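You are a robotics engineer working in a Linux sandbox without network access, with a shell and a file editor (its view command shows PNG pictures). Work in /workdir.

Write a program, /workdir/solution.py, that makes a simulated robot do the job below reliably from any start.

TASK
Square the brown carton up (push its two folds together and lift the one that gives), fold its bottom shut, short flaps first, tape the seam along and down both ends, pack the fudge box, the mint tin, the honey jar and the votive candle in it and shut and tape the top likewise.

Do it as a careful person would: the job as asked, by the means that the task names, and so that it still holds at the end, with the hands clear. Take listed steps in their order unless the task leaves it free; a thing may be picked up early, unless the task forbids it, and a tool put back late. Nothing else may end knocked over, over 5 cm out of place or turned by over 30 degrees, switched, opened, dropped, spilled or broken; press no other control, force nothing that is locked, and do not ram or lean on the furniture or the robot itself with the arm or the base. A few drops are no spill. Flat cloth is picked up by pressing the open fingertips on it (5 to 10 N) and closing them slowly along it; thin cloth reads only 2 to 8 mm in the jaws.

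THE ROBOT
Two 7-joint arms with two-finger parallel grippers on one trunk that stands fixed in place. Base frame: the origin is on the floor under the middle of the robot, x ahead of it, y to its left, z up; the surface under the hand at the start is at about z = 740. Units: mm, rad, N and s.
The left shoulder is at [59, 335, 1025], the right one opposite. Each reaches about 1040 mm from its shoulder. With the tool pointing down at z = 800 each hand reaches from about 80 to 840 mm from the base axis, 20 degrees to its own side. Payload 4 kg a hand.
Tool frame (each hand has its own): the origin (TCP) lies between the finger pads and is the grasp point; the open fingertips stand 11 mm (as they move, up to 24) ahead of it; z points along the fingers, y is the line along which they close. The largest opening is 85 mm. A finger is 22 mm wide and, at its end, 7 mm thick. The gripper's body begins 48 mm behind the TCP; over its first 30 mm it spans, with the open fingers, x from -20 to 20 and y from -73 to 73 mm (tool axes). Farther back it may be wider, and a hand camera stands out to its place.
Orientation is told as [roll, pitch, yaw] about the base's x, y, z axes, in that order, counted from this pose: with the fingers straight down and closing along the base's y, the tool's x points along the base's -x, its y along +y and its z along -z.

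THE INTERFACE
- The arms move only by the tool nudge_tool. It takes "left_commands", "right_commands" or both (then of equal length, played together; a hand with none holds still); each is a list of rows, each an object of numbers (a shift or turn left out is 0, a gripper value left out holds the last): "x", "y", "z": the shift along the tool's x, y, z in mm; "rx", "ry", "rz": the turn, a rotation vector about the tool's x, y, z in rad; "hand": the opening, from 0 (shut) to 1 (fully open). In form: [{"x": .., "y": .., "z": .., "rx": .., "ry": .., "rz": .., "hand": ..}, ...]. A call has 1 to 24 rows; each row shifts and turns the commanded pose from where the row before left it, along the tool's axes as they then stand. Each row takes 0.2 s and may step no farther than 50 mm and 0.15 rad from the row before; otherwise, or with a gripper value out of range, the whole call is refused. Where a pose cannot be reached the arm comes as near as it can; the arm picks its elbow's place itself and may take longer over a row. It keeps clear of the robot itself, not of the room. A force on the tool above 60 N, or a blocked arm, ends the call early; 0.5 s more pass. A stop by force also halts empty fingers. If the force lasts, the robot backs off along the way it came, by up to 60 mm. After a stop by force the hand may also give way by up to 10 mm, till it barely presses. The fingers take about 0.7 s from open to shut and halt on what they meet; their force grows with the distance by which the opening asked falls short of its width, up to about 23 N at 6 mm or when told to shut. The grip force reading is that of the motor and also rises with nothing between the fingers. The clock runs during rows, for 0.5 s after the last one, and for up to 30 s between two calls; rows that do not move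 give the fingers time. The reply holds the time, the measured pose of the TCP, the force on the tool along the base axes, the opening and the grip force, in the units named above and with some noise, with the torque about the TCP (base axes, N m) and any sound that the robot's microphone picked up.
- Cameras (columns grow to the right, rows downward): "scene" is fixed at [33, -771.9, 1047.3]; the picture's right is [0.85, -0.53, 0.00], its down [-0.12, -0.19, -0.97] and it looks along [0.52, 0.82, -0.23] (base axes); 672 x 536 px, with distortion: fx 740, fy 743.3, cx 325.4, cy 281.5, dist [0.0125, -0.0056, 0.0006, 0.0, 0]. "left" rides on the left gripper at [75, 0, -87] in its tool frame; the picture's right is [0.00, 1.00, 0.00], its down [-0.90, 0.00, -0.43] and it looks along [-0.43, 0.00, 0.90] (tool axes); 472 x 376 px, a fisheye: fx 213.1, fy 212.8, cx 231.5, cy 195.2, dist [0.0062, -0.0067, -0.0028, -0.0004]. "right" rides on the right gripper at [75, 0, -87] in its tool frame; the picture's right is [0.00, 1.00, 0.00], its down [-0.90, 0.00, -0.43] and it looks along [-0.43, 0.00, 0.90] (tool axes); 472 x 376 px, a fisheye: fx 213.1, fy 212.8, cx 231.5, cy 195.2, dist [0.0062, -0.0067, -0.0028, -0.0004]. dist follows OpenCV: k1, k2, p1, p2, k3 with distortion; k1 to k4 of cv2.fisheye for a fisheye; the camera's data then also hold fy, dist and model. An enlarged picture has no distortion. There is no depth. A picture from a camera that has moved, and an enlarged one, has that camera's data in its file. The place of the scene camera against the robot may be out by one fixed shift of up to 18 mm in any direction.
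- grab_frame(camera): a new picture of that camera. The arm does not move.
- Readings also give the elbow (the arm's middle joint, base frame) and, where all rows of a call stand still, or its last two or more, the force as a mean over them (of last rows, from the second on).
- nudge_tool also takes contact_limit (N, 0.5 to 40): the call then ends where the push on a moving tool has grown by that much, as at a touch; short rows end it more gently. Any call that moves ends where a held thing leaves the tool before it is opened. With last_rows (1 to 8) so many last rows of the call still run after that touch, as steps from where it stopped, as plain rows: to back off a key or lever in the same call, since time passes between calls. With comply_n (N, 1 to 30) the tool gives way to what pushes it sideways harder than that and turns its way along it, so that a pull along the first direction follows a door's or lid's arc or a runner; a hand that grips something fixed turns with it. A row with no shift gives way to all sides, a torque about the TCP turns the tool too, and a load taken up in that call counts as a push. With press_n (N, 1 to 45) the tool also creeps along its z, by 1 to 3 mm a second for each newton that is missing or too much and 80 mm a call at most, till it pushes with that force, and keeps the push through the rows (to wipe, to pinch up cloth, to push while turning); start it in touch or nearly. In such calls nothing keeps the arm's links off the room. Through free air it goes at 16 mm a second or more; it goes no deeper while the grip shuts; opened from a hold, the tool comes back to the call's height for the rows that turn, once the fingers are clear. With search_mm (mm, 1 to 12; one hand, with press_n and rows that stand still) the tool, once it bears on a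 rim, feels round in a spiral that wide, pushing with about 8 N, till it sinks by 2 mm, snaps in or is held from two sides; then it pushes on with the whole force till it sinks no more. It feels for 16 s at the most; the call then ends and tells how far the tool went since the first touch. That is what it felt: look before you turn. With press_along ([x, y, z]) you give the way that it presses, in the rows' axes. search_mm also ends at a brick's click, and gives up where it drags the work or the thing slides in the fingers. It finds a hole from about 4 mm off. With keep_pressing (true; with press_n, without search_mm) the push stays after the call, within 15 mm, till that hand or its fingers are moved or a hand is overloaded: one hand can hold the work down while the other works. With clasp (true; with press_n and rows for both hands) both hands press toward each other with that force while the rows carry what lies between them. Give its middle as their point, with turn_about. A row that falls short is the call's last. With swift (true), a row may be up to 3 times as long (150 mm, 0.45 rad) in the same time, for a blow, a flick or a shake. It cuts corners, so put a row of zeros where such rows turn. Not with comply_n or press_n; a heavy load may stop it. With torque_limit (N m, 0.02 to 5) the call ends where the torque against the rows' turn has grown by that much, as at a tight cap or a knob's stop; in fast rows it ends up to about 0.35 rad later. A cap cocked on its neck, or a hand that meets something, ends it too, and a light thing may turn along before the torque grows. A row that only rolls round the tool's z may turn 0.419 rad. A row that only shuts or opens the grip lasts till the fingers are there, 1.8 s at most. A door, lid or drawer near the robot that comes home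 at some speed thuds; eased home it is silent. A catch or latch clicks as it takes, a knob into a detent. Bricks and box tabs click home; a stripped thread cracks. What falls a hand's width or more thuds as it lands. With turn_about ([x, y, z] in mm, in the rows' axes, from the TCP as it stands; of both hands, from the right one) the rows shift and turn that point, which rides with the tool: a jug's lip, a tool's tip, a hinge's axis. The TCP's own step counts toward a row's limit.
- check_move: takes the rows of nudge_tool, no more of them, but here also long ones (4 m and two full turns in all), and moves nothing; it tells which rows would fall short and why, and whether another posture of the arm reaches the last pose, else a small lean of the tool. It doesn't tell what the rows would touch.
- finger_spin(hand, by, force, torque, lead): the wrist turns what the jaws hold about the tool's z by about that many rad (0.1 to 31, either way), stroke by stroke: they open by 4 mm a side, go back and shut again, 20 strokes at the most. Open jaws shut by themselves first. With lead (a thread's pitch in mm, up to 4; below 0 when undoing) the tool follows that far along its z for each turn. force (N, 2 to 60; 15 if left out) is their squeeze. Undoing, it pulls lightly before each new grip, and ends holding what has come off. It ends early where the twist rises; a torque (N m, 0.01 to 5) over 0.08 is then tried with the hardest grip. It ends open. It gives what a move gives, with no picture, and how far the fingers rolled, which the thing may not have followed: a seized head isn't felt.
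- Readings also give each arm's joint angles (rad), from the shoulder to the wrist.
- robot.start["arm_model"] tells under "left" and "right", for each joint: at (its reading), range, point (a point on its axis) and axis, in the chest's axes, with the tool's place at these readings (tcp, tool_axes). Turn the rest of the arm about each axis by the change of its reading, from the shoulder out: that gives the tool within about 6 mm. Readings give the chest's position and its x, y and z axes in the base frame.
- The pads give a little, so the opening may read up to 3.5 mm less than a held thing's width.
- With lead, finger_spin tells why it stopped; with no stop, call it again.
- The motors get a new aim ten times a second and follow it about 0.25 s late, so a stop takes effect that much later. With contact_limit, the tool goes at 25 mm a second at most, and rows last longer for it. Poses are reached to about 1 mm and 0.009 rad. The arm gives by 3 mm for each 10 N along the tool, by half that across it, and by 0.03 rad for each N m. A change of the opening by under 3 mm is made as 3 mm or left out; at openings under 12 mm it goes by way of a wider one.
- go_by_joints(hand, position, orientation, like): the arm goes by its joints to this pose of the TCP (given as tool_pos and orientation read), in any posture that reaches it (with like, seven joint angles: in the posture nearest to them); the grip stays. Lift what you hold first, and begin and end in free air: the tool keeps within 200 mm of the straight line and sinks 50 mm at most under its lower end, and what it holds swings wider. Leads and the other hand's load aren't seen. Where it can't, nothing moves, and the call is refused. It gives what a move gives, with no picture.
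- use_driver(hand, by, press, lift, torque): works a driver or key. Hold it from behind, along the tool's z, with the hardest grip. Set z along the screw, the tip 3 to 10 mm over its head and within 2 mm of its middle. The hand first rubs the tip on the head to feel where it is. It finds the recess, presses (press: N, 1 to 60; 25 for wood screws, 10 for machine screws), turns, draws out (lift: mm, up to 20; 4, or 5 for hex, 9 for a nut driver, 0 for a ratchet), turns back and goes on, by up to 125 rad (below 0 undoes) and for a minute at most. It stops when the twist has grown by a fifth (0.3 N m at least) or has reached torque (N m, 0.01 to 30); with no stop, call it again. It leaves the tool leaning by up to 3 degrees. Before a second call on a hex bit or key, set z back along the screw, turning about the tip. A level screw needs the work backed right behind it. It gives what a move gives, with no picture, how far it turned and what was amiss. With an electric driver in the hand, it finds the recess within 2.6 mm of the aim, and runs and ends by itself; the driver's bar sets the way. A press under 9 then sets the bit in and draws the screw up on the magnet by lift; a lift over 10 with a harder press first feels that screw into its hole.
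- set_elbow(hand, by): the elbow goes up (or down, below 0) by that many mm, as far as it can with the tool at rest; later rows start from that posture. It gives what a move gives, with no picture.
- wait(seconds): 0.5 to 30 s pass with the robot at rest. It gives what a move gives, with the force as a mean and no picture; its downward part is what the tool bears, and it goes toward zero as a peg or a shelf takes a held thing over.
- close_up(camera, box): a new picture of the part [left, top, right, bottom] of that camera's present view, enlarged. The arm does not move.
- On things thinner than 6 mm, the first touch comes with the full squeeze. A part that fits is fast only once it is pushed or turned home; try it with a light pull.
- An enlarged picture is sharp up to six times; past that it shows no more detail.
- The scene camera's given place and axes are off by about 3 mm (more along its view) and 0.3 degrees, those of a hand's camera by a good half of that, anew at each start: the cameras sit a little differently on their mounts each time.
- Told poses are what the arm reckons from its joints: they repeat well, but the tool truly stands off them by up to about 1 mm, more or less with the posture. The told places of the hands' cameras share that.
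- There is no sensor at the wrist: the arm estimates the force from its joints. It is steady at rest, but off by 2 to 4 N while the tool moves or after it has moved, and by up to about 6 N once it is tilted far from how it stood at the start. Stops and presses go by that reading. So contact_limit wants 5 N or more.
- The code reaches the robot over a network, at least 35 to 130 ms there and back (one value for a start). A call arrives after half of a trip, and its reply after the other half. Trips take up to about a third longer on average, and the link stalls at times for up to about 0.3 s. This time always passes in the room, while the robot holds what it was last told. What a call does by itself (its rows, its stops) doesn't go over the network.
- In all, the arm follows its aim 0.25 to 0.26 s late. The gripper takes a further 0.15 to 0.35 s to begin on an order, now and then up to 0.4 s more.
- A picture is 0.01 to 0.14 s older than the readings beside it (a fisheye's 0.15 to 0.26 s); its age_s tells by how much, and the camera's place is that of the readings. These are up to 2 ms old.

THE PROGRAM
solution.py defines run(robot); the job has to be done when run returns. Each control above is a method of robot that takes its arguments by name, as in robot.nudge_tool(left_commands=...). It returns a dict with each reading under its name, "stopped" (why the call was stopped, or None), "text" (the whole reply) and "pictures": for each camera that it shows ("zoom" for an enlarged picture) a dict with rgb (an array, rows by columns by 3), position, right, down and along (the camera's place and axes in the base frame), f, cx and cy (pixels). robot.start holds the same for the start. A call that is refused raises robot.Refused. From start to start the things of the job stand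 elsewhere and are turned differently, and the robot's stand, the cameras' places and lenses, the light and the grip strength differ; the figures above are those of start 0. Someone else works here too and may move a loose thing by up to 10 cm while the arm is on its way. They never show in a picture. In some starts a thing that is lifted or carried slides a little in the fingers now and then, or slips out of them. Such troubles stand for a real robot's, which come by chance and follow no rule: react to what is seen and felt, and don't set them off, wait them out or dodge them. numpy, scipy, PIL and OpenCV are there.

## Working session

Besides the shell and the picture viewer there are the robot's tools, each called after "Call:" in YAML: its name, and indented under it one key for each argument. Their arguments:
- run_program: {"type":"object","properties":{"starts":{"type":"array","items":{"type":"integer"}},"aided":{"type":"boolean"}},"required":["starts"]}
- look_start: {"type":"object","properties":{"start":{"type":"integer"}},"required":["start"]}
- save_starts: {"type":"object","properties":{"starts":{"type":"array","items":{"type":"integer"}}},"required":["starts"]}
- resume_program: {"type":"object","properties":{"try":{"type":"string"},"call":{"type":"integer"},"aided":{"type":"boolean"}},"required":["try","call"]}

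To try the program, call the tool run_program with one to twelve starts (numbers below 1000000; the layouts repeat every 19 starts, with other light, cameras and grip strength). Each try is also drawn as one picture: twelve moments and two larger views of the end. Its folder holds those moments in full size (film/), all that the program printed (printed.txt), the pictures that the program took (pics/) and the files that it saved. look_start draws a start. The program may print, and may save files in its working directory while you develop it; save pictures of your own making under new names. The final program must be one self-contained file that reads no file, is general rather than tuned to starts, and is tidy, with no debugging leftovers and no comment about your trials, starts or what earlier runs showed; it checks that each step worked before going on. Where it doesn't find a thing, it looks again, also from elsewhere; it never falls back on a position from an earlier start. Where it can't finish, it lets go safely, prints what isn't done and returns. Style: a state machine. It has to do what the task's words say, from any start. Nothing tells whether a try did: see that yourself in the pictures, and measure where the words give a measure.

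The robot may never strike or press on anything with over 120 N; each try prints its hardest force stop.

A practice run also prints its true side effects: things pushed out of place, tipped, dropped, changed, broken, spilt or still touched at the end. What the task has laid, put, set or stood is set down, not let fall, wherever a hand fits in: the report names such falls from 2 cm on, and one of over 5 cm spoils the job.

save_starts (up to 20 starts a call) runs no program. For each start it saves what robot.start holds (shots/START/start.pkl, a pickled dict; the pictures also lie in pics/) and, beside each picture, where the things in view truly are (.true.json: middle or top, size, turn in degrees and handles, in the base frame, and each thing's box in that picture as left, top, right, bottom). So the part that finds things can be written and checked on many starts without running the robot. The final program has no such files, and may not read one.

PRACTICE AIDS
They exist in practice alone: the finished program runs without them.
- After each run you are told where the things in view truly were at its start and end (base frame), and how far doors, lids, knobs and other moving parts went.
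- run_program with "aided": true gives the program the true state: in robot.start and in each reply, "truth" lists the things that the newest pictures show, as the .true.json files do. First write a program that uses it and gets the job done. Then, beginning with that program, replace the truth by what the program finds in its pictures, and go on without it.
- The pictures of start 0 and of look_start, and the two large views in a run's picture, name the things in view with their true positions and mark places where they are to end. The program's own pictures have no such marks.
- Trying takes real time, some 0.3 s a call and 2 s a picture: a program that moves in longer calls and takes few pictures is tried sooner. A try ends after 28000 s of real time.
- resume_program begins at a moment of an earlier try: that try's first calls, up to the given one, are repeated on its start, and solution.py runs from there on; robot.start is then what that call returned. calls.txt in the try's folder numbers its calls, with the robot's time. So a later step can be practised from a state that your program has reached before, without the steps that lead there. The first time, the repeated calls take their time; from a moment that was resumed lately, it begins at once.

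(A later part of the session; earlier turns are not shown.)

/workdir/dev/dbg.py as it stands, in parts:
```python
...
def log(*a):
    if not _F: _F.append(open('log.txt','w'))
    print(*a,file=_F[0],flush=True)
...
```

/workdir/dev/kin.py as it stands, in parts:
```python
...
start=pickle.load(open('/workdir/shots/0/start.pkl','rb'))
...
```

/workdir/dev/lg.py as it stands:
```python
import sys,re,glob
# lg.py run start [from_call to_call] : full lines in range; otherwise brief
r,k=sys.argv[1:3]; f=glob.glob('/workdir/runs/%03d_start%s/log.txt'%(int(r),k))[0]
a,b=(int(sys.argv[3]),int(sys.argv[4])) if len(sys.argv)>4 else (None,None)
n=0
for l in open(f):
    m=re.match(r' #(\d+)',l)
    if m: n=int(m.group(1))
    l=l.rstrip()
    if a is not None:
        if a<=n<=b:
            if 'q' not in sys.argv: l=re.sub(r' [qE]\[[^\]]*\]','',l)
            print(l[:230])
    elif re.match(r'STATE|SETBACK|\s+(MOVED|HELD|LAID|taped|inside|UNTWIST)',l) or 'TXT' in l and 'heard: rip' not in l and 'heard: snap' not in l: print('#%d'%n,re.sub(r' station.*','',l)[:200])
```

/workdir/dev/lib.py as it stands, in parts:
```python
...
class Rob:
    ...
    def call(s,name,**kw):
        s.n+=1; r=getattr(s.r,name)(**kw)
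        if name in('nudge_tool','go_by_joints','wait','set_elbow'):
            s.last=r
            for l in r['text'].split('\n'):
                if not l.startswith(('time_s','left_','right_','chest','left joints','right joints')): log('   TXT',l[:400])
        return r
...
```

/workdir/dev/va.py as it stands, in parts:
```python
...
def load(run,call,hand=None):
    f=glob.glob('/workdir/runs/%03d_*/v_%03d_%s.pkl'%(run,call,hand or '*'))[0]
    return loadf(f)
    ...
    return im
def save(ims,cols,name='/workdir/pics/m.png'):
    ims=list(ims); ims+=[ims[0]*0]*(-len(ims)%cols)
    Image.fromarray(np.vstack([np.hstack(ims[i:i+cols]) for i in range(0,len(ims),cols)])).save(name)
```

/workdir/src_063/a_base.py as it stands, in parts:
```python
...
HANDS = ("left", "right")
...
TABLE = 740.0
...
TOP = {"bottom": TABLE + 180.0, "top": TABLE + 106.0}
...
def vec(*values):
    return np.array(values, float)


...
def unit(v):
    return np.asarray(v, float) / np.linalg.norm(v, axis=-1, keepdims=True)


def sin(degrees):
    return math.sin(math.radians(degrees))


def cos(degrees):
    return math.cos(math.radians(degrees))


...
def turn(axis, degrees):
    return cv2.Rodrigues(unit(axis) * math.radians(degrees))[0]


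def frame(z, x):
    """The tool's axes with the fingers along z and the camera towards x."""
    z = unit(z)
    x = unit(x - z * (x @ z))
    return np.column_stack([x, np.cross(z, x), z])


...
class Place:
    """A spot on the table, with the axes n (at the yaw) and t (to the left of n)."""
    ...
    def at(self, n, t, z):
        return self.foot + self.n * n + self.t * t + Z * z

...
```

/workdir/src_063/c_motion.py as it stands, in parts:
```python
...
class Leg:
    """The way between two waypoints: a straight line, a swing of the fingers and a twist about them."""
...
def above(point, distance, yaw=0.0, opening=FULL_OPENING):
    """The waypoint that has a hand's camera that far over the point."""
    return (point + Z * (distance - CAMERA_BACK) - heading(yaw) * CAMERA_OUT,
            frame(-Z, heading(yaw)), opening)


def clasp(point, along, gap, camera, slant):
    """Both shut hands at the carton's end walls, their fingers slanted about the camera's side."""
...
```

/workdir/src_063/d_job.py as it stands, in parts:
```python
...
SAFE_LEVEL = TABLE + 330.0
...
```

```bash
cd /workdir && ls runs/064_start54 | grep -v "^fit_\|^v_\|^ck_"; sed -n 1,8p runs/064_start54/calls.txt | cut -c1-400; ls dev; python3 - <<'E'
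import pickle,glob,numpy as np
np.set_printoptions(precision=3,suppress=True,linewidth=200)
f=sorted(glob.glob('/workdir/shots/*/start.pkl'))[0]
s=pickle.load(open(f,'rb'))
for h in ('left','right'):
    m=s['arm_model'][h]
    for k,v in m.items(): print(h,k,np.array(v).round(3).tolist())
E
```

```text
calls.txt
film
film.png
log.txt
pics
printed.txt
solution.py
1 6.3 s nudge_tool
2 7.4 s wait
3 7.5 s grab_frame
4 7.5 s grab_frame
5 15.0 s nudge_tool
6 16.1 s wait
7 16.1 s grab_frame
8 16.2 s grab_frame
b.py
base.py
cam.py
col.py
dbg.py
e.py
e1.py
e2.py
e3.py
e4.py
e5.py
e53.py
e6.py
ed.py
el.py
ev.py
fk.py
g1.py
g2.py
g3.py
g4.py
g5.py
g6.py
kin.py
last.sh
layouts.py
lg.py
lg.sh
lib.py
mk.py
mont.py
st.py
sw.py
t1.py
t10.py
t2.py
t3.py
t4.py
t5.py
t6.py
t7.py
t8.py
t9.py
tl.py
tv.py
v1.py
va.py
x1.py
left at [-0.162, 0.384, -0.561, 1.451, 0.204, 1.365, 2.731]
left range [[-3.054, 3.054], [-2.199, 2.199], [-3.054, 3.054], [0.035, 2.531], [-3.054, 3.054], [-2.042, 2.042], [-3.054, 3.054]]
left point [[60.0, 330.0, -128.4], [59.1, 335.3, 0.0], [135.8, 354.3, 195.1], [211.3, 361.2, 391.4], [396.5, 274.6, 350.3], [491.6, 233.4, 328.8], [491.7, 233.1, 161.3]]
left axis [[0.0, 0.0, -1.0], [-0.162, 0.987, 0.0], [0.369, 0.06, 0.927], [0.35, 0.916, -0.199], [0.899, -0.388, -0.203], [0.396, 0.918, -0.0], [0.001, -0.001, -1.0]]Traceback (most recent call last):
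  File "<stdin>", line 7, in <module>
numpy._core._exceptions._UFuncOutputCastingError: Cannot cast ufunc 'multiply' output from dtype('float64') to dtype('bool') with casting rule 'same_kind'
```

```bash
cd /workdir && cat dev/kin.py dev/fk.py | head -120; python3 - <<'E'
import pickle,glob,numpy as np
f=sorted(glob.glob('/workdir/shots/*/start.pkl'))[0]
s=pickle.load(open(f,'rb'))
for h in ('left','right'):
    m=s['arm_model'][h]
    for k,v in m.items(): print(h,k,v)
E
```

```text
import sys,pickle
sys.path.insert(0,'/workdir/dev')
from lib import *
start=pickle.load(open('/workdir/shots/0/start.pkl','rb'))
ARM={h:Arm(start,h) for h in HANDS}
SH={'left':A(59,335,1025),'right':A(59,-335,1025)}
def swivel(h,p,R,n=72):
    """(swivel deg, elbow, j4, j6) over the elbow circle; 0 = elbow up"""
    s=SH[h]; w=p-R[:,2]*309; d=np.linalg.norm(w-s); k=(w-s)/d
    if d>734 or d<243: return d,None
    a=(421**2-314**2+d*d)/(2*d); r=math.sqrt(max(0,421**2-a*a))
    up=unit(Z-k*k[2]); side=np.cross(k,up)*(1 if h=='right' else -1)
    out=[]
    for t in np.arange(n)*360/n-180:
        e=s+k*a+r*(up*cosd(t)+side*sind(t)); f=unit(w-e)
        out.append((t,e,math.degrees(math.acos(np.clip(f@R[:,2],-1,1)))))
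    return d,out
import pickle,numpy as np
from scipy.spatial.transform import Rotation as Ro
S=pickle.load(open('/workdir/shots/0/start.pkl','rb'))
def fk(hand,q):
    m=S['arm_model'][hand]; P=np.array(m['point'],float); A=np.array(m['axis'],float); tcp=np.array(m['tcp'],float); T=np.array(m['tool_axes'],float)
    for i in range(7):
        R=Ro.from_rotvec(A[i]*(q[i]-m['at'][i])).as_matrix(); c=P[i].copy()
        P[i+1:]=(P[i+1:]-c)@R.T+c; A[i+1:]=A[i+1:]@R.T; tcp=R@(tcp-c)+c; T=T@R.T
    o=np.array(S['chest position']); return P+o,tcp+o,T
def segd(a,b,c,d):
    s=np.linspace(0,1,30)[:,None]; return np.linalg.norm((a+(b-a)*s)[:,None]-(c+(d-c)*s)[None],axis=2).min()
left at [-0.16232, 0.38362, -0.5606, 1.45054, 0.20438, 1.36485, 2.73109]
left range [[-3.05433, 3.05433], [-2.19911, 2.19911], [-3.05433, 3.05433], [0.03491, 2.53073], [-3.05433, 3.05433], [-2.04204, 2.04204], [-3.05433, 3.05433]]
left point [[60.0, 330.0, -128.4], [59.1, 335.3, 0.0], [135.8, 354.3, 195.1], [211.3, 361.2, 391.4], [396.5, 274.6, 350.3], [491.6, 233.4, 328.8], [491.7, 233.1, 161.3]]
left axis [[0.0, 0.0, -1.0], [-0.1617, 0.9868, 0.0], [0.3694, 0.0605, 0.9273], [0.3497, 0.9155, -0.199], [0.8991, -0.3876, -0.2034], [0.3958, 0.9183, -0.0003], [0.0009, -0.0007, -1.0]]
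left slides [False, False, False, False, False, False, False]
left tcp [491.8, 233.0, 19.3]
left tool_axes [[-1.0, -0.0036, -0.0008], [-0.0036, 1.0, -0.0007], [0.0009, -0.0007, -1.0]]
right at [-0.37734, 0.57474, -1.08612, 1.42244, 0.50615, 1.44199, 2.4384]
right range [[-3.05433, 3.05433], [-2.19911, 2.19911], [-3.05433, 3.05433], [0.03491, 2.53073], [-3.05433, 3.05433], [-2.04204, 2.04204], [-3.05433, 3.05433]]
right point [[60.0, -330.0, -128.4], [58.0, -335.0, 0.0], [162.0, -383.1, 176.6], [265.0, -420.7, 356.2], [419.4, -282.5, 332.9], [499.4, -214.4, 319.5], [499.6, -214.1, 152.1]]
right axis [[0.0, 0.0, 1.0], [0.3685, 0.9296, 0.0], [-0.5053, 0.2003, -0.8394], [-0.5187, 0.7069, 0.4809], [-0.7567, -0.6414, 0.1265], [-0.6466, 0.7629, 0.0001], [-0.0014, -0.0013, 1.0]]
right slides [False, False, False, False, False, False, False]
right tcp [499.8, -213.9, 10.0]
right tool_axes [[-1.0, 0.0001, -0.0014], [0.0001, 1.0, 0.0013], [0.0014, 0.0013, -1.0]]
```

```bash
cd /workdir && python3 dev/lg.py 064 59 | sed -n '/check_open/,$p' | cut -c1-150 | head -30; python3 dev/lg.py 064 59 225 330 | grep -v "pic " | cut -c1-170 | head -110
```

```text
#144 STATE check_open top call 144 carton [ 420. -280.    0.]
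#146    UNTWIST left [-1.477, 0.977, -2.133, 1.559, -2.236, -2.035, 2.719]
#148    UNTWIST left [-1.176, 0.97, -1.719, 1.719, -1.267, -1.07, 1.955]
#152 STATE pack top call 152 carton [ 426.6 -282.1    0.1]
#177    inside 0.97
#177 STATE pack top call 177 carton [ 423.2 -281.4    0.1]
#196     TXT stopped in row 6 (right hand): the force on the tool changed by as much as was asked; the commanded pose now lies on the row's line, as f
#202    inside 0.74
#202 STATE pack top call 202 carton [ 425.2 -281.9    0.4]
#227    inside 1.00
#227 STATE pack top call 227 carton [ 430.1 -280.4   -1.3]
#246     TXT stopped in row 6 (right hand): the force on the tool changed by as much as was asked; the commanded pose now lies on the row's line, as f
#246 SETBACK Setback('the votive candle met something on its way into the carton')
#251     TXT stopped in row 2 (right hand): the force on the tool changed by as much as was asked; the commanded pose now lies on the row's line, as f
#254 STATE pack top call 254 carton [ 430.1 -280.5   -1.3]
#273     TXT stopped in row 6 (right hand): the force on the tool changed by as much as was asked; the commanded pose now lies on the row's line, as f
#279    inside 0.77
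#279 STATE pack top call 279 carton [ 438.2 -282.4    0.4]
#279 STATE fold_short top call 279 carton [ 438.2 -282.4    0.4]
#281    UNTWIST left [1.899, -0.105, 2.609, 1.592, 0.054, 1.463, 0.707]
#293 STATE fold_long top call 293 carton [ 438.4 -282.4    0.5]
#302     TXT stopped in row 8 (right hand): the force on the tool passed its limit at 63 N (the readings are from after the stop); the commanded pose 
#302 SETBACK Setback('stopped in row 8 (right hand): the force on the tool passed its limit at 63 N (the readings are from after the stop); the comman
#305 STATE fold_long top call 305 carton [ 436.8 -290.     1.3]
#325     TXT stopped in row 8 (right hand): the force on the tool passed its limit at 63 N (the readings are from after the stop); the commanded pose 
#325 SETBACK Setback('stopped in row 8 (right hand): the force on the tool passed its limit at 63 N (the readings are from after the stop); the comman
#328 STATE fold_long top call 328 carton [ 420.4 -282.5   -0.6]
#337     TXT stopped in row 8 (right hand): the force on the tool passed its limit at 65 N (the readings are from after the stop); the commanded pose 
#337 SETBACK Setback('stopped in row 8 (right hand): the force on the tool passed its limit at 65 N (the readings are from after the stop); the comman
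#340 STATE fold_long top call 340 carton [ 442.4 -278.7    7.8]
 #225 t426 see_carton:1010  R F[0 0 0] e[-0 -0 1] g53
   fit open_shape [ 430.1 -280.4   -1.3    2.6] s0.94 d [0.2 0.2 0.2 0.4]
   inside 1.00
STATE pack top call 227 carton [ 430.1 -280.4   -1.3] station [ 420. -280.    0.]
 #228 t428 approach:1610  L F[0 0 -1] e[0 0 -0] g85 R F[1 -0 0] e[-0 -0 0] g53
 #229 t429 approach:1611  L F[0 0 -2] e[-0 -1 0] g85
 #230 t432 approach:1612  R F[-1 1 1] e[1 0 0] g85
   fit good_shape [422.3 -14.7  -6.9] s0.93 d [0.4 0.5 9.9]
 #233 t436 feel_down:1389  R F[2 0 0] e[-0 0 -0] g66
   fit good_shape [422.3 -14.1 -14.9] s0.97 d [ 0.4  0.6 10.1]
 #236 t439 feel_down:1389  R F[-0 -0 -0] e[-0 -0 -0] g66
   fit good_shape [422.  -15.3  -5. ] s1.00 d [ 0.6  0.8 12.8]
 #239 t442 pick:1632  R F[-0 -0 0] e[-0 -0 0] g44
 #241 t445 pick:1637  R F[2 0 -1] e[-0 -0 0] g43
 #242 t448 see_carton:1010  R F[1 0 -1] e[-0 -1 1] g43
   fit open_shape [ 430.1 -280.5   -1.3    2.5] s0.93 d [0.3 0.2 0.2 0.4]
 #245 t451 pack:1676  R F[-1 -0 -0] e[-0 -1 0] g43
 #246 t460 pack:1678  R F[1 0 2] e[-1 -0 12] g43
    TXT stopped in row 6 (right hand): the force on the tool changed by as much as was asked; the commanded pose now lies on the row's line, as far along as the tool got
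SETBACK Setback('the votive candle met something on its way into the carton')
 #248 t462 rise:938  L F[0 -0 -0] e[0 0 0] g85
 #249 t464 rise:938  R F[2 -1 -1] e[-1 0 0] g43
 #250 t467 put_back:1643  R F[-0 -1 0] e[-2 1 1] g43
 #251 t470 put_back:1644  R F[1 1 -1] e[-1 1 12] g43
    TXT stopped in row 2 (right hand): the force on the tool changed by as much as was asked; the commanded pose now lies on the row's line, as far along as the tool got
 #252 t471 put_back:1646  R F[1 1 -2] e[0 -0 -0] g65
 #254 t474 put_back:1647  R F[1 -1 -0] e[-0 -1 0] g65
STATE pack top call 254 carton [ 430.1 -280.5   -1.3] station [ 420. -280.    0.]
 #255 t474 approach:1610  L F[-0 1 0] e[0 0 0] g85 R F[0 -1 -0] e[-0 -1 -0] g65
 #256 t475 approach:1611  L F[-0 1 0] e[0 -0 0] g85
 #257 t477 approach:1612  R F[1 0 -1] e[-0 -0 -0] g85
   fit good_shape [423.5 -14.6  -3.1] s0.97 d [ 0.4  0.5 10.8]
 #260 t481 feel_down:1389  R F[1 -2 1] e[-0 -0 -0] g66
   fit good_shape [423.6 -14.3  -3.4] s0.99 d [ 0.4  0.6 12.1]
 #263 t484 feel_down:1389  R F[-1 2 -0] e[0 -0 -0] g66
   fit good_shape [422.8 -15.7  -7.1] s0.95 d [ 0.5  0.7 10. ]
 #266 t488 pick:1632  R F[-1 2 -0] e[-0 -0 0] g43
 #268 t491 pick:1637  R F[-0 2 -2] e[-1 -0 1] g43
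 #269 t493 see_carton:1010  R F[0 3 -1] e[0 -1 0] g43
   fit open_shape [ 432.1 -281.    -0.9    2.6] s0.92 d [0.3 0.2 0.2 0.4]
 #272 t497 pack:1676  R F[-0 1 -0] e[0 0 -0] g43
 #273 t505 pack:1678  R F[1 -0 2] e[0 -0 7] g43
    TXT stopped in row 6 (right hand): the force on the tool changed by as much as was asked; the commanded pose now lies on the row's line, as far along as the tool got
 #274 t506 pack:1682  R F[-1 -0 -0] e[-0 0 -0] g52
 #276 t510 pack:1683  R F[-0 0 0] e[-1 1 1] g52
 #277 t513 see_carton:1010  R F[0 1 -1] e[-1 1 -0] g52
   fit open_shape [ 438.2 -282.4    0.4    2.7] s0.94 d [0.2 0.2 0.2 0.4]
   inside 0.77
STATE pack top call 279 carton [ 438.2 -282.4    0.4] station [ 420. -280.    0.]
STATE fold_short top call 279 carton [ 438.2 -282.4    0.4] station [ 420. -280.    0.]
 #280 t518 look_down:979  L F[0 -1 0] e[1 1 0] g85 R F[-1 1 -0] e[-0 1 -0] g85
 #281 t521 untwist:966  L F[1 -0 -0] e[1 1 -0] g85
   UNTWIST left [1.899, -0.105, 2.609, 1.592, 0.054, 1.463, 0.707]
 #282 t529 untwist:968  L F[0 -0 0] e[1 0 0] g85
 #283 t532 look_down:982  L F[-1 -0 -0] e[0 1 0] g85 R F[0 1 0] e[-0 1 -0] g85
   fit open_shape [ 438.4 -282.4    0.5    2.5] s0.94 d [0.2 0.2 0.2 0.4]
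 #286 t537 fold_short:1268  L F[1 0 1] e[-0 -1 -0] g0 R F[-1 -0 -1] e[1 -0 0] g0
   fit open_shape [ 433.3 -282.8    0.     3.2] s0.84 d [0.2 0.2 0.2 0.2]
 #290 t539 fold_short:1270  L F[0 1 0] e[-0 0 -0] g0 R F[1 1 -0] e[0 0 0] g0
 #291 t543 fold_short:1271  L F[-1 -4 -2] e[-2 -2 -1] g0 R F[-0 15 26] e[1 7 10] g0
 #293 t554 fold_short:1273  L F[0 1 -2] e[-0 1 -1] g0 R F[0 1 -0] e[-1 -0 0] g0
STATE fold_long top call 293 carton [ 438.4 -282.4    0.5] station [ 420. -280.    0.]
 #294 t556 look_down:979  L F[1 0 -0] e[-1 1 0] g85 R F[0 -0 1] e[-1 -1 -0] g85
   fit roof_shape [ 436.8 -290.     1.3   -3.     0.6] s0.97 d [0.5 0.2 0.1 0.7 0.5]
 #297 t563 fold_long:1287  L F[-2 0 -2] e[0 1 -1] g0 R F[1 2 -0] e[-0 1 0] g0
   fit roof_shape [ 433.7 -288.7    0.1   -2.8    0.1] s0.98 d [0.2 0.2 0.1 0.5 0.4]
 #301 t565 fold_long:1289  L F[0 0 1] e[0 0 0] g0 R F[-1 -1 1] e[1 1 -1] g0
 #302 t567 fold_long:1290  L F[3 2 2] e[72 10 54] g0 R F[-5 -2 2] e[-53 2 44] g0
    TXT stopped in row 8 (right hand): the force on the tool passed its limit at 63 N (the readings are from after the stop); the commanded pose is now the measured one
SETBACK Setback('stopped in row 8 (right hand): the force on the tool passed its limit at 63 N (the readings are from after the stop); the commanded pose is now the measu
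 #304 t570 rise:938  L F[0 -0 1] e[-4 -2 -2] g0
 #305 t571 rise:938  R F[-1 -0 -1] e[0 -1 -0] g0
STATE fold_long top call 305 carton [ 436.8 -290.     1.3] station [ 420. -280.    0.]
 #306 t576 look_down:979  L F[1 -1 1] e[-1 -1 -0] g85 R F[-2 -1 0] e[1 -0 -1] g85
   fit roof_shape [ 460.8 -284.3    8.9    7.6  -39.2] s0.64 d [0.8 0.3 0.2 0.9 2.2]
   fit roof_shape [ 460.8 -284.4    9.     7.5  -41.5] s0.66 d [0.8 0.3 0.2 0.9 3. ]
 #309 t580 carry:1187  L F[0 1 -1] e[-4 -0 -1] g0 R F[1 1 1] e[-0 0 0] g0
   fit roof_shape [ 460.6 -284.5    8.6    8.9    0.8] s0.83 d [0.2 0.4 0.1 0.2 0.6]
 #313 t583 squeeze:1172  L F[-3 6 1] e[0 3 0] g0 R F[2 -4 -2] e[1 -3 -0] g0
 #314 t586 carry:1190  L F[-0 6 -1] e[1 3 -2] g0 R F[1 -4 -2] e[1 -3 -1] g0
 #315 t587 carry:1191  L F[-0 -1 0] e[-0 0 0] g0 R F[1 1 -1] e[-1 -0 -0] g0
 #316 t588 carry:1193  L F[-1 -1 -0] e[1 1 0] g0 R F[1 1 -2] e[-0 0 1] g0
 #317 t590 look_down:979  L F[-1 -0 2] e[4 0 2] g85 R F[-1 -2 -2] e[-0 0 0] g85
   fit roof_shape [ 420.4 -282.5   -0.6    7.4    1.7] s0.97 d [0.4 0.2 0.1 0.4 0.4]
 #320 t597 fold_long:1287  L F[1 0 -0] e[-3 -1 -3] g0 R F[1 2 1] e[0 -1 0] g0
   fit roof_shape [ 417.4 -281.1   -0.9    7.     0.7] s0.84 d [0.2 0.3 0.2 0.6 0.4]
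 #324 t599 fold_long:1289  L F[-0 -0 -1] e[-0 1 0] g0 R F[-1 -0 -1] e[0 1 -1] g0
 #325 t601 fold_long:1290  L F[4 2 0] e[72 9 55] g0 R F[-5 -4 1] e[-54 3 46] g0
    TXT stopped in row 8 (right hand): the force on the tool passed its limit at 63 N (the readings are from after the stop); the commanded pose is now the measured one
SETBACK Setback('stopped in row 8 (right hand): the force on the tool passed its limit at 63 N (the readings are from after the stop); the commanded pose is now the measu
 #327 t604 rise:938  L F[-0 0 -1] e[-4 -1 -2] g0
 #328 t605 rise:938  R F[-1 -1 -0] e[0 -0 -1] g0
STATE fold_long top call 328 carton [ 420.4 -282.5   -0.6] station [ 420. -280.    0.]
   LONG right -182
 #329 t610 look_down:979  L F[0 0 0] e[0 -1 1] g85 R F[-2 -2 1] e[1 0 -1] g85
```

View /workdir/runs/064_start59/film.png

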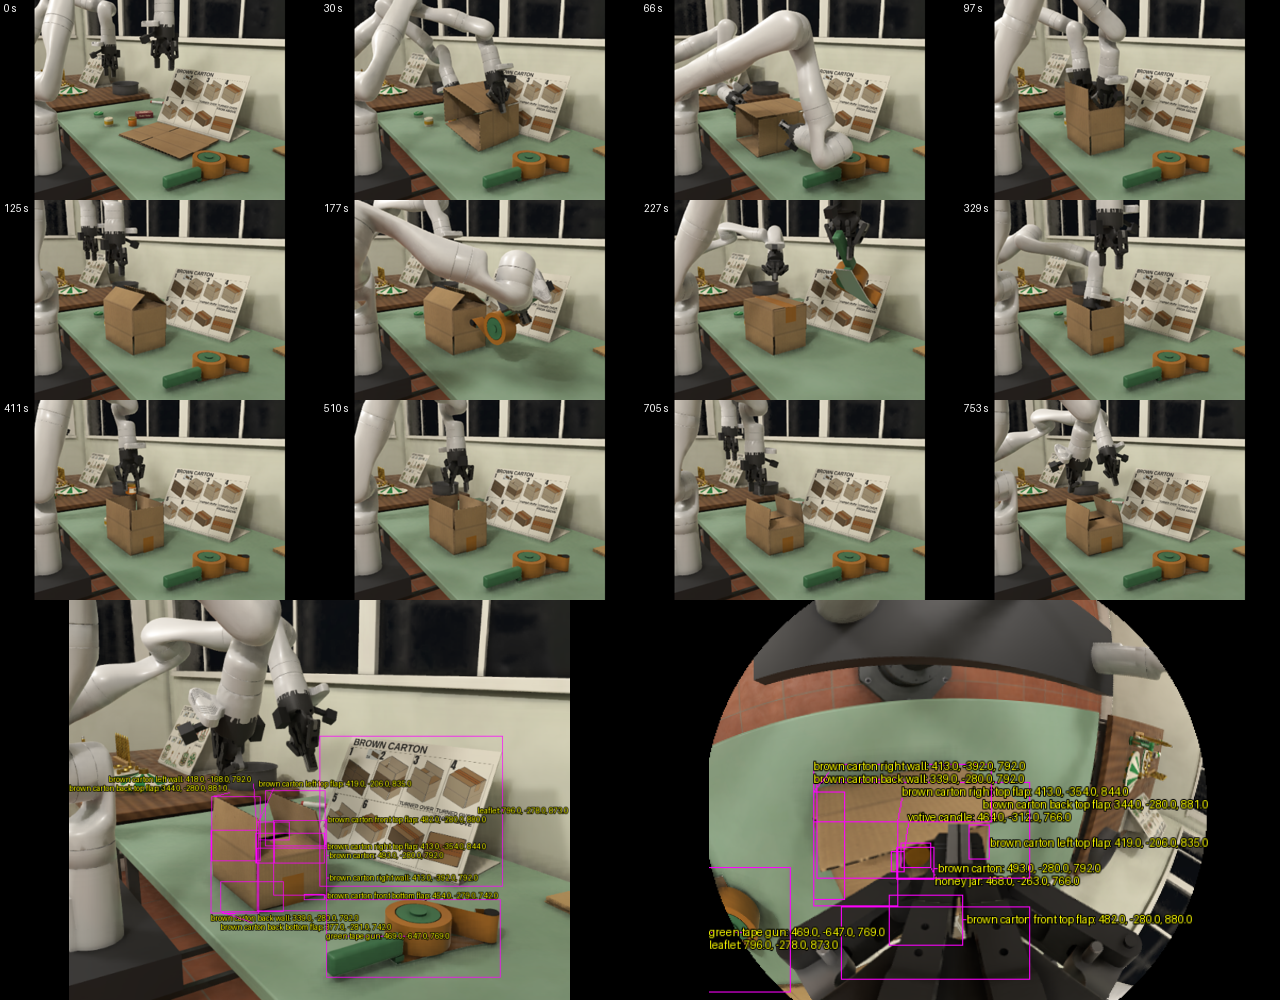

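```bash
cd /workdir && ls runs/064_start59/v_* | tr '\n' ' ' | sed 's#runs/064_start59/##g'; cat dev/va.py | head -40; cat > dev/vv.py <<'E'
import sys,pickle,glob,cv2,numpy as np
# vv.py run start call[l|r] ... [crop=N] -> pics/m.png
r,k=sys.argv[1:3]; d=glob.glob('/workdir/runs/%03d_start%s'%(int(r),k))[0]
ims=[]; crop=None
for a in sys.argv[3:]:
    if a.startswith('crop='): crop=int(a[5:])
for a in sys.argv[3:]:
    if a.startswith('crop='): continue
    h={'l':'left','r':'right'}.get(a[-1],'*'); n=int(a.rstrip('lr'))
    fs=sorted(glob.glob(d+'/v_*_%s.pkl'%h),key=lambda f:abs(int(f.split('v_')[-1][:3])-n))
    p=pickle.load(open(fs[0],'rb')); im=p[0]['rgb']
    if crop: im=im[195-crop-20:195+crop-20,232-crop:232+crop]; im=cv2.resize(im,(420,420),interpolation=cv2.INTER_CUBIC)
    else: im=im[:,30:-30]
    im=im.copy(); cv2.putText(im,fs[0].split('/')[-1][2:-4],(5,15),0,0.5,(255,255,0),1); ims.append(im)
while len(ims)%3 and len(ims)>3: ims.append(0*ims[0])
cv2.imwrite('/workdir/pics/m.png',np.vstack([np.hstack(ims[i:i+3]) for i in range(0,len(ims),3)])[...,::-1])
E
python3 dev/vv.py 64 59 202r 227r 286r crop=110
```

```text
v_004_left.pkl v_004_right.pkl v_008_left.pkl v_008_right.pkl v_012_left.pkl v_012_right.pkl v_022_right.pkl v_026_left.pkl v_026_right.pkl v_033_right.pkl v_037_left.pkl v_037_right.pkl v_044_right.pkl v_048_left.pkl v_048_right.pkl v_055_right.pkl v_059_left.pkl v_059_right.pkl v_066_right.pkl v_070_right.pkl v_074_right.pkl v_077_right.pkl v_089_left.pkl v_092_left.pkl v_124_right.pkl v_126_right.pkl v_130_left.pkl v_130_right.pkl v_133_right.pkl v_137_left.pkl v_137_right.pkl v_152_right.pkl v_157_left.pkl v_160_left.pkl v_163_left.pkl v_169_left.pkl v_177_left.pkl v_182_right.pkl v_185_right.pkl v_188_right.pkl v_194_right.pkl v_202_right.pkl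 v_207_right.pkl v_210_right.pkl v_213_right.pkl v_219_right.pkl v_227_right.pkl v_232_right.pkl v_235_right.pkl v_238_right.pkl v_244_right.pkl v_259_right.pkl v_262_right.pkl v_265_right.pkl v_271_right.pkl v_279_right.pkl v_285_right.pkl v_289_left.pkl v_289_right.pkl v_296_right.pkl v_300_left.pkl v_300_right.pkl v_308_right.pkl v_312_left.pkl v_312_right.pkl v_319_right.pkl v_323_left.pkl v_323_right.pkl v_331_right.pkl v_335_left.pkl v_335_right.pkl v_343_right.pkl v_347_left.pkl v_347_right.pkl v_354_right.pkl v_358_left.pkl v_358_right.pkl v_366_right.pkl v_370_left.pkl v_370_right.pkl v_378_right.pkl v_382_left.pkl v_382_right.pkl v_389_right.pkl v_393_left.pkl v_393_right.pkl v_401_right.pkl v_405_left.pkl v_405_right.pkl v_412_right.pkl v_416_left.pkl v_416_right.pkl # offline helpers: load saved views
import sys,pickle,glob
exec(open('/workdir/src/a_base.py').read()+open('/workdir/src/b_vision.py').read())
from PIL import Image
np.set_printoptions(precision=2,suppress=True,linewidth=200)
def load(run,call,hand=None):
    f=glob.glob('/workdir/runs/%03d_*/v_%03d_%s.pkl'%(run,call,hand or '*'))[0]
    return loadf(f)
def loadf(f):
    pic,tab,p,R,o,both,T=pickle.load(open(f,'rb')); v=View(pic,tab,p,R,o); v.both,v.T,v.pose,v.opening=both,T,(p,R),o
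    return v
def draw(view,parts=(),scale=2,pts=()):
    im=(view.picture['rgb']*(0.5+0.5*view.layers['seen'][...,None])).astype(np.uint8); im=cv2.resize(im,None,fx=scale,fy=scale,interpolation=cv2.INTER_CUBIC)
    for ps in parts:
        for (P,_),(a,b,s,n) in zip(ps,silhouette(view,ps)):
            for u,v in view.project(P[a]*(1-s)+P[b]*s): cv2.circle(im,(int((u+.5)*scale),int((v+.5)*scale)),0,(255,0,255),1)
    for P in pts:
        for u,v in view.project(P): cv2.circle(im,(int((u+.5)*scale),int((v+.5)*scale)),0,(0,255,255),1)
    return im
def save(ims,cols,name='/workdir/pics/m.png'):
    ims=list(ims); ims+=[ims[0]*0]*(-len(ims)%cols)
    Image.fromarray(np.vstack([np.hstack(ims[i:i+cols]) for i in range(0,len(ims),cols)])).save(name)
```

View /workdir/pics/m.png

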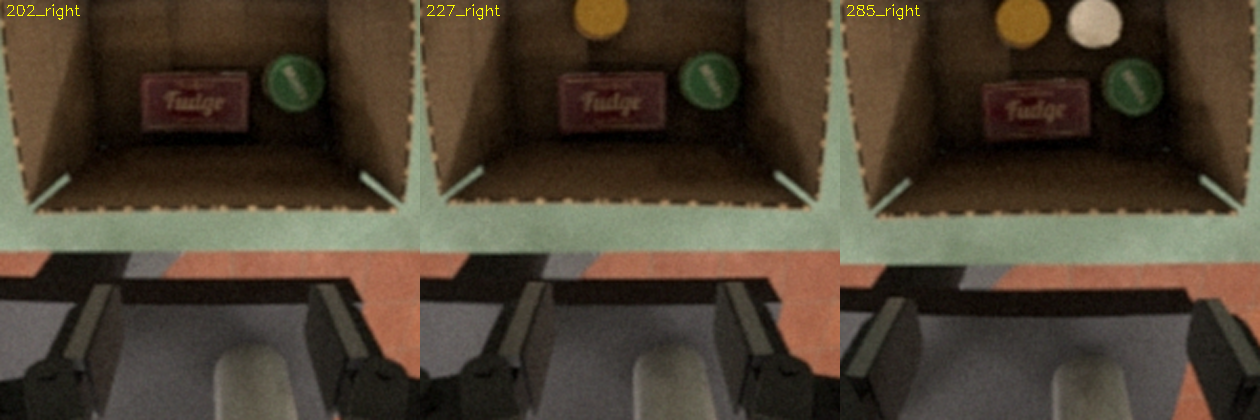

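```bash
cd /workdir && python3 dev/lg.py 064 56 | sed -n '/check_open/,$p' | cut -c1-150 | head -16; python3 dev/lg.py 064 56 205 250 | grep -v "pic " | cut -c1-150 | head -60; for s in 50 65 66; do grep -B4 "SETBACK.*slipped" runs/064_start$s/log.txt | sed 's/ [qE]\[[^]]*\]//g' | cut -c1-200; done
```

```text
#190 STATE check_open top call 190 carton [ 440. -220.    0.]
#192    UNTWIST left [-1.466, 0.983, -2.128, 1.55, -2.229, -2.04, 2.73]
#196 STATE pack top call 196 carton [ 436.2 -220.8   -0. ]
#221    inside 0.95
#221 STATE pack top call 221 carton [ 439.7 -221.2    0.1]
#236     TXT heard: thud
#236     TXT stopped in row 10 (right hand): the held thing left the tool; the commanded pose is now the measured one
#236 SETBACK Setback('the mint tin slipped out of the right hand')
#240 STATE pack top call 240 carton [ 439.7 -221.2    0.1]
#245 SETBACK Setback('the mint tin is not where it was')
#248 STATE pack top call 248 carton [ 439.7 -221.2    0.1]
#248 STATE seek_good top call 248 carton [ 439.7 -221.2    0.1]
#264 STATE pack top call 264 carton [ 439.7 -221.2    0.1]
#269 SETBACK Setback('the mint tin is not where it was')
#272 STATE pack top call 272 carton [ 439.7 -221.2    0.1]
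#272 STATE seek_good top call 272 carton [ 439.7 -221.2    0.1]
 #205 t380 feel_down:1389  L F[-0 1 1] e[-0 0 -0] g72
   fit good_shape [562.8 183.2  84.8] s0.88 d [0.4 0.4 0.9]
 #208 t383 pick:1632  L F[-0 1 2] e[-0 1 -0] g50
 #210 t386 pick:1637  L F[1 1 -1] e[-0 0 0] g50
 #211 t389 see_carton:1010  L F[0 1 -3] e[-2 3 -0] g50
   fit open_shape [ 440.6 -221.6    0.2    2. ] s0.87 d [0.7 0.3 0.6 0.7]
 #214 t393 pack:1676  L F[2 2 -1] e[-3 2 0] g50
 #215 t401 pack:1678  L F[-2 -2 4] e[-1 -0 1] g50
 #216 t403 pack:1682  L F[-2 -3 2] e[-1 0 -0] g58
 #218 t406 pack:1683  L F[-2 -1 -0] e[-0 0 -2] g58
 #219 t408 see_carton:1010  L F[-1 -3 1] e[-0 1 0] g58
   fit open_shape [ 439.7 -221.2    0.1    2.1] s0.88 d [0.2 0.3 0.2 0.4]
   inside 0.95
STATE pack top call 221 carton [ 439.7 -221.2    0.1] station [ 440. -220.    0.]
 #222 t411 approach:1610  L F[-0 -3 1] e[0 1 -0] g58 R F[1 0 0] e[-0 -1 0] g85
 #223 t416 approach:1611  L F[-0 -2 2] e[7 1 -1] g85
 #224 t421 approach:1612  R F[-1 1 -0] e[-1 -0 2] g85
   fit good_shape [286.9 197.3  -3.7] s1.00 d [ 0.4  0.5 10.4]
 #227 t425 feel_down:1389  R F[1 -1 0] e[-0 0 -1] g74
   fit good_shape [287.  198.6 -12.2] s0.87 d [ 0.5  0.6 11.3]
 #230 t429 feel_down:1389  R F[-1 0 -1] e[0 -1 -0] g74
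   fit good_shape [287.  199.3 -13.9] s0.90 d [ 0.6  0.7 11.9]
 #233 t432 pick:1632  R F[-1 -1 2] e[0 -0 1] g52
 #235 t435 pick:1637  R F[1 -0 -2] e[0 -2 -0] g52
 #236 t437 see_carton:1010  R F[-0 -0 0] e[-12 64 -12] g31
    TXT heard: thud
    TXT stopped in row 10 (right hand): the held thing left the tool; the commanded pose is now the measured one
SETBACK Setback('the mint tin slipped out of the right hand')
 #239 t441 rise:938  L F[1 -1 0] e[-1 1 0] g85
 #240 t442 rise:938  R F[0 -1 0] e[0 0 0] g0
STATE pack top call 240 carton [ 439.7 -221.2    0.1] station [ 440. -220.    0.]
 #241 t443 approach:1610  L F[1 -0 0] e[-1 1 0] g85 R F[0 -1 0] e[0 0 0] g0
 #242 t444 approach:1611  L F[-0 -0 -0] e[-0 1 0] g85
 #243 t447 approach:1612  R F[0 0 1] e[-0 -0 -0] g85
SETBACK Setback('the mint tin is not where it was')
 #247 t450 rise:938  L F[-1 -1 -1] e[0 0 0] g85
 #248 t452 rise:938  R F[-1 0 -1] e[0 0 1] g85
STATE pack top call 248 carton [ 439.7 -221.2    0.1] station [ 440. -220.    0.]
STATE seek_good top call 248 carton [ 439.7 -221.2    0.1] station [ 440. -220.    0.]
 #249 t455 overviews:992  L F[0 -1 -0] e[-0 1 2] g85 R F[2 -1 1] e[1 1 1] g85
 #159 t322 pick:1632  L F[1 -0 0] e[-0 -0 0] g50 
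 #161 t325 pick:1637  L F[2 -1 -0] e[-0 -0 -15] g5  
    TXT heard: thud 
    TXT stopped in row 7 (left hand): the held thing left the tool; the commanded pose is now the measured one
SETBACK Setback('the fudge box slipped out of the left hand')
 #160 t307 pick:1637  L F[0 -0 -2] e[-0 0 -0] g50 
 #161 t309 see_carton:1010  L F[2 1 -1] e[33 47 -11] g24  
    TXT heard: thud 
    TXT stopped in row 9 (left hand): the held thing left the tool; the commanded pose is now the measured one
SETBACK Setback('the fudge box slipped out of the left hand')
 #199 t355 pick:1637  L F[0 -1 -0] e[-1 -1 1] g50 
 #200 t355 see_carton:1010  L F[0 -0 0] e[84 306 -74] g15  
    TXT heard: thud 
    TXT stopped in row 1 (left hand): the held thing left the tool; the commanded pose is now the measured one
SETBACK Setback('the mint tin slipped out of the left hand')
```

```bash
cd /workdir && python3 dev/lg.py 064 56 249 272 q | grep -v "^ #.* pic " | cut -c1-190 | head -30; python3 dev/vv.py 64 56 252r 256r 260r 264l 264r 269; cat dev/ev.py | head -20
```

```text
 #249 t455 overviews:992  L F[0 -1 -0] e[-0 1 2] g85 q[0.7 0.1 0.3 1.5 -0.0 1.5 -0.4] E[102 302 1443] R F[2 -1 1] e[1 1 1] g85 q[-0.3 0.1 -0.5 1.6 0.0 1.5 -0.2] E[81 -343 1445]
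   fit good_shape [ 317.4 -572.3   -7.4] s0.36 d [ 1.2  1.  13.3]
 #253 t459 overviews:992  L F[0 0 -2] e[1 -1 2] g85 q[0.9 0.0 0.1 1.6 -0.0 1.5 -0.8] E[73 323 1445] R F[0 -0 0] e[2 1 1] g85 q[-0.5 -0.2 -0.4 1.8 -0.1 1.6 0.1] E[-18 -297 1437]
   fit good_shape [ 318.8 -573.    -2.7] s0.33 d [ 1.3  0.9 13.2]
 #257 t462 overviews:992  L F[-2 0 -1] e[-1 -1 2] g85 q[0.6 0.2 0.4 1.4 -0.1 1.6 -0.2] E[136 287 1436] R F[0 1 1] e[0 0 2] g85 q[-0.1 0.3 -0.6 1.3 0.2 1.6 -0.5] E[168 -352 1431]
   fit good_shape [ 317.3 -572.9   -2.6] s0.38 d [ 1.4  1.  13.5]
 #261 t467 overviews:992  L F[-0 1 -1] e[0 0 2] g85 q[1.3 0.5 0.1 0.9 -0.1 1.7 -1.2] E[123 139 1395] R F[1 0 0] e[3 1 1] g85 q[-0.9 0.0 0.1 1.6 -0.0 1.5 1.0] E[59 -338 1446]
   fit good_shape [ 344.8 -574.    -4.5] s0.41 d [ 1.8  0.9 13.4]
STATE pack top call 264 carton [ 439.7 -221.2    0.1] station [ 440. -220.    0.]
 #265 t470 approach:1610  L F[-0 1 -2] e[-1 -0 3] g85 q[1.3 0.5 0.1 0.9 -0.1 1.7 -1.2] E[123 139 1394] R F[1 1 1] e[2 -0 1] g85 q[-0.9 0.0 0.1 1.6 -0.0 1.5 1.0] E[59 -338 1446]
 #266 t474 approach:1611  L F[-1 -1 -1] e[-1 -1 0] g85 q[1.3 -0.3 1.7 1.6 0.3 1.5 0.4] E[39 441 1430]
 #267 t476 approach:1612  R F[-1 -0 0] e[3 0 1] g85 q[-0.6 0.5 -0.1 1.8 0.3 1.0 0.6] E[226 -459 1389]
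SETBACK Setback('the mint tin is not where it was')
 #271 t480 rise:938  L F[-1 -0 -1] e[0 0 0] g85 q[1.3 -0.3 1.7 1.6 0.3 1.5 0.4] E[38 440 1431]
 #272 t481 rise:938  R F[-0 -1 0] e[0 0 -0] g85 q[-0.7 0.3 -0.1 1.7 0.2 1.3 0.7] E[170 -420 1421]
STATE pack top call 272 carton [ 439.7 -221.2    0.1] station [ 440. -220.    0.]
STATE seek_good top call 272 carton [ 439.7 -221.2    0.1] station [ 440. -220.    0.]
from va import *
import re,os
from collections import defaultdict
from multiprocessing import Pool
def cases(runs):
    C=[]
    for d in sorted(sum((glob.glob('/workdir/runs/%03d_*'%r) for r in runs),[])):
        pics=[];prev=False;state=end=None;k=0;seen=set()
        for l in open(d+'/log.txt'):
            m=re.match(r' #(\d+) pic (\w+)',l)
            if m: pics=(pics if prev else [])+[(int(m.group(1)),m.group(2))]
            prev=bool(m)
            if l.startswith('STATE'): state,end=l.split()[1:3]
            m=re.match(r'\s+fit (\w+) \[([^\]]*)\] s([\d.]+)',l)
            if m and state!='survey' and pics and pics[-1][0] not in seen:
                seen.add(pics[-1][0])
                fs=[d+'/v_%03d_%s.pkl'%(pics[-1][0],h) for _,h in pics]
                if all(map(os.path.exists,fs)): C.append((fs,m.group(1),end,np.array(m.group(2).split(),float)))
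    return C
def truth(V,name,vals):
```

View /workdir/pics/m.png

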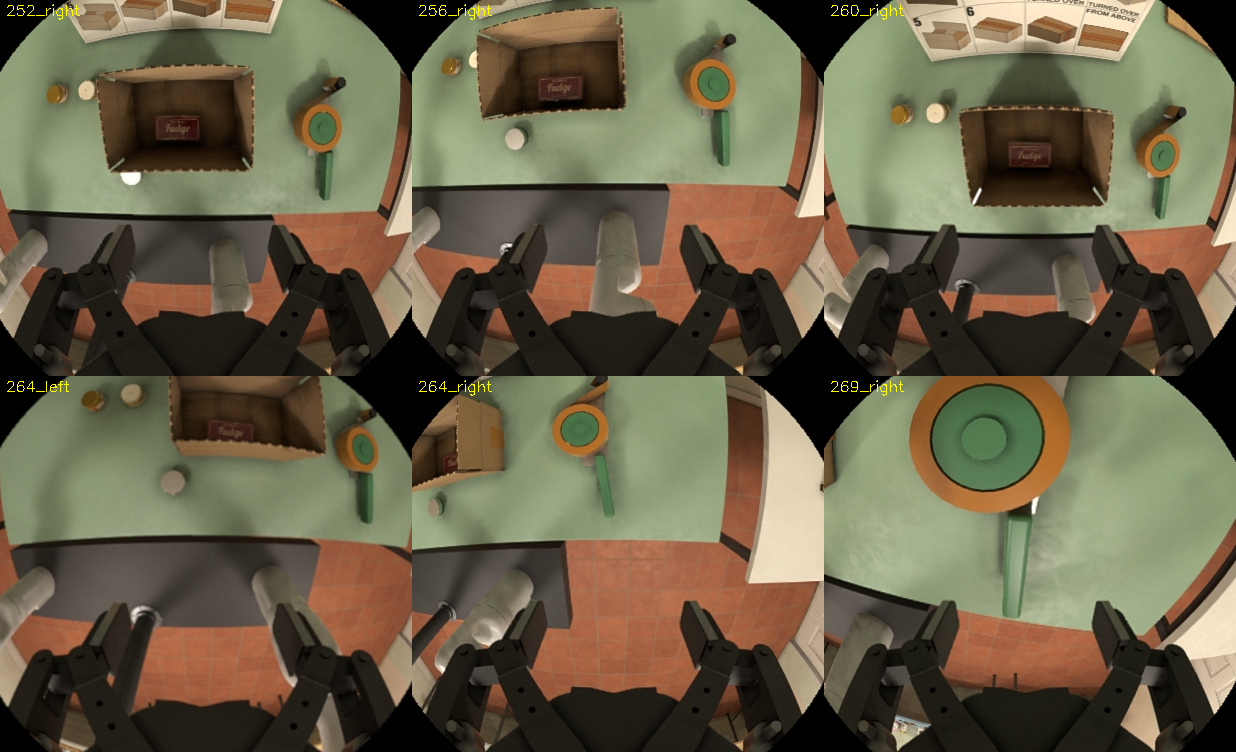

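```bash
cd /workdir && cat > dev/sl.py <<'E'
import sys,re,glob
for f in sorted(glob.glob('/workdir/runs/0[3-9]*_start*/log.txt')):
    L=open(f).read().split('\n'); last=''
    for i,l in enumerate(L):
        if l.startswith(' #') and ' pic ' not in l: last=l
        m=re.match(r"SETBACK Setback\('the (.*) slipped",l)
        if m and (len(sys.argv)>1)==(m[1]=='tape gun'):
            nxt=[x.strip() for x in L[i:i+120] if re.match(r'\s+(LAID|MOVED) .*'+m[1].split()[-1],x)]
            print(f.split('/')[3],m[1],' '.join(last.split()[:3]),'|',nxt[0][:110] if nxt else '')
E
python3 dev/sl.py; python3 dev/sl.py gun | cut -c1-170 | tail -22
```

```text
059_start49 mint tin #189 t401 pick:1568 | LAID mint tin None [551.  78. 752.] yaw -104.0 tilt 0
064_start50 fudge box #161 t325 pick:1637 | 
064_start56 mint tin #236 t437 see_carton:1010 | 
064_start65 fudge box #161 t309 see_carton:1010 | 
064_start66 mint tin #200 t355 see_carton:1010 | 
048_start0 tape gun #75 t145 take_gun:1105 | LAID green tape gun None [ 528. -525.  769.] yaw 35.0 tilt 0
049_start10 tape gun #277 t535 lay_tape:1188 | LAID green tape gun None [ 526. -646.  769.] yaw 77.0 tilt 0
052_start12 tape gun #354 t693 lay_tape:1306 | LAID green tape gun None [ 564. -570.  769.] yaw 110.0 tilt 0
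053_start25 tape gun #67 t136 take_gun:1242 | LAID green tape gun None [ 443. -611.  786.] yaw 11.0 tilt 90
053_start35 tape gun #80 t151 take_gun:1243 | LAID green tape gun None [ 268. -482.  767.] yaw 34.0 tilt 174
055_start35 tape gun #155 t303 return_gun:1354 | LAID green tape gun None [ 604. -597.  769.] yaw 110.0 tilt 0
059_start40 tape gun #95 t188 lay_tape:1449 | LAID green tape gun None [ 536. -581.  767.] yaw -166.0 tilt 176
059_start43 tape gun #110 t225 return_gun:1373 | LAID green tape gun None [ 575. -621.  769.] yaw 141.0 tilt 0
059_start44 tape gun #69 t136 take_gun:1350 | LAID green tape gun None [ 346. -619.  769.] yaw 4.0 tilt 0
059_start46 tape gun #79 t148 take_gun:1349 | LAID green tape gun None [ 386. -491.  769.] yaw 11.0 tilt 0
059_start46 tape gun #102 t187 tip_gun:1363 | LAID green tape gun None [ 668. -648.  793.] yaw -173.0 tilt 90
059_start46 tape gun #164 t289 take_gun:1350 | LAID green tape gun None [ 550. -344.  767.] yaw 170.0 tilt 176
064_start51 tape gun #102 t218 lay_tape:1495 | 
064_start51 tape gun #364 t716 measure_gun:1453 | 
064_start55 tape gun #93 t176 lay_tape:1498 | 
064_start58 tape gun #114 t231 return_gun:1433 | 
```

```bash
cd /workdir && cat > dev/emu.py <<'E'
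import sys,pickle
exec(''.join(open('/workdir/src/%s.py'%n).read() for n in('a_base','b_vision','c_motion','d_job')))
np.set_printoptions(precision=1,suppress=True,linewidth=200)
S=pickle.load(open('/workdir/shots/0/start.pkl','rb'))
def rot(a,t):
    x,y,z=a; K=np.array([[0,-z,y],[z,0,-x],[-y,x,0]]); return np.eye(3)+math.sin(t)*K+(1-math.cos(t))*K@K
class Kin:
    def __init__(s,hand):
        m=S['arm_model'][hand]; s.o=np.array(S['chest position']); s.P=np.array(m['point'],float)+s.o; s.A=unit(np.array(m['axis'],float)); s.tcp=np.array(m['tcp'],float)+s.o
        s.T=Rotation.from_matrix(np.array(m['tool_axes'],float).T).as_matrix(); s.at=np.array(m['at']); s.lim=np.array(m['range'])
    def fk(s,q):
        P,A,tcp,T=s.P.copy(),s.A.copy(),s.tcp.copy(),s.T.copy()
        for i in range(7):
            R=rot(A[i],q[i]-s.at[i]); c=P[i].copy()
            P[i+1:]=(P[i+1:]-c)@R.T+c; A[i+1:]=A[i+1:]@R.T; tcp=R@(tcp-c)+c; T=R@T
        return P,A,tcp,T
    def ik(s,q,p,R,W=np.ones(7),bias=None,n=12):
        q=np.array(q,float)
        for _ in range(n):
            P,A,tcp,T=s.fk(q); e=np.r_[(p-tcp)/1000,Rotation.from_matrix(R@T.T).as_rotvec()]
            J=np.vstack([np.cross(A,(tcp-P)/1000).T,A.T]); Jw=J*W
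            Ji=(Jw.T@np.linalg.inv(Jw@J.T+1e-5*np.eye(6)))
            d=Ji@e
            if bias is not None and _==0: d+=(np.eye(7)-Ji@J)@bias(q)
            q=np.clip(q+d/max(1,np.abs(d).max()/0.2),*s.lim.T)
            if np.abs(e).max()<1e-4: break
        return q
K={h:Kin(h) for h in HANDS}
def follow(h,q,way,**k):
    _,_,p,R=K[h].fk(q); cur=(p,R)
    for w in way:
        leg=Leg(cur,w); n=max(1,math.ceil(max(leg.length/24,leg.angle/4)))
        for i in range(n): q=K[h].ik(q,*leg.pose((i+1)/n)[:2],**k)
        cur=w
    return q
def show(h,q): return 'q%s E%s'%(np.array(q),K[h].fk(q)[0][3].round())
if __name__=='__main__':
    c=Place(392,-216,3)
    def pair_at(gap,z,angle=0.,slant=22.):
        return [(p,frame(a[:,2],turn(c.t,angle)@c.n),o) for p,a,o in clasp(c.at(0,0,TABLE+z),c.t,gap,c.n,slant)]
    for i,(h,q,pose) in enumerate((('left',[-0.1,0.2,-0.8,1.6,0.2,1.4,-0.7],(vec(380,144,SAFE_LEVEL),frame(-Z,X))),('right',[-0.1,0,-0.5,1.9,0,1.3,-0.4],above(c.at(0,0,TOP['bottom']),210)))):
        q=K[h].ik(q,*pose[:2]); print(h,show(h,q))
        for way in ([pair_at(70,220),pair_at(30,92)],[pair_at(-6,92),pair_at(-6,140),pair_at(-6,185,0,0)],[pair_at(-6,185,a,0) for a in(45,90,135,180)]):
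            q=follow(h,q,[w[i] for w in way]); print(show(h,q))
E
cd dev && python3 emu.py
```

```text
left q[-0.1  0.2 -0.8  1.6  0.2  1.4 -0.7] E[ 147.  348. 1436.]
q[-0.5  1.7 -1.3  2.2 -0.7 -0.3  0.8] E[419. 548. 992.]
q[-0.5  2.  -1.5  2.2 -0.5 -0.2  0.9] E[393. 533. 867.]
q[-0.5  2.2 -1.7  2.2 -1.1 -0.5 -1.6] E[356. 505. 783.]
right q[-0.1 -0.  -0.5  1.9 -0.   1.3 -0.4] E[  41. -334. 1445.]
q[-0.8  1.  -0.   1.7 -0.7  1.5  1.2] E[ 308. -592. 1242.]
q[-0.8  1.1 -0.2  1.7 -0.7  1.7  1.2] E[ 304. -614. 1216.]
q[-0.5  1.1  0.4  1.7 -0.9  2.  -1.6] E[ 389. -520. 1207.]
```

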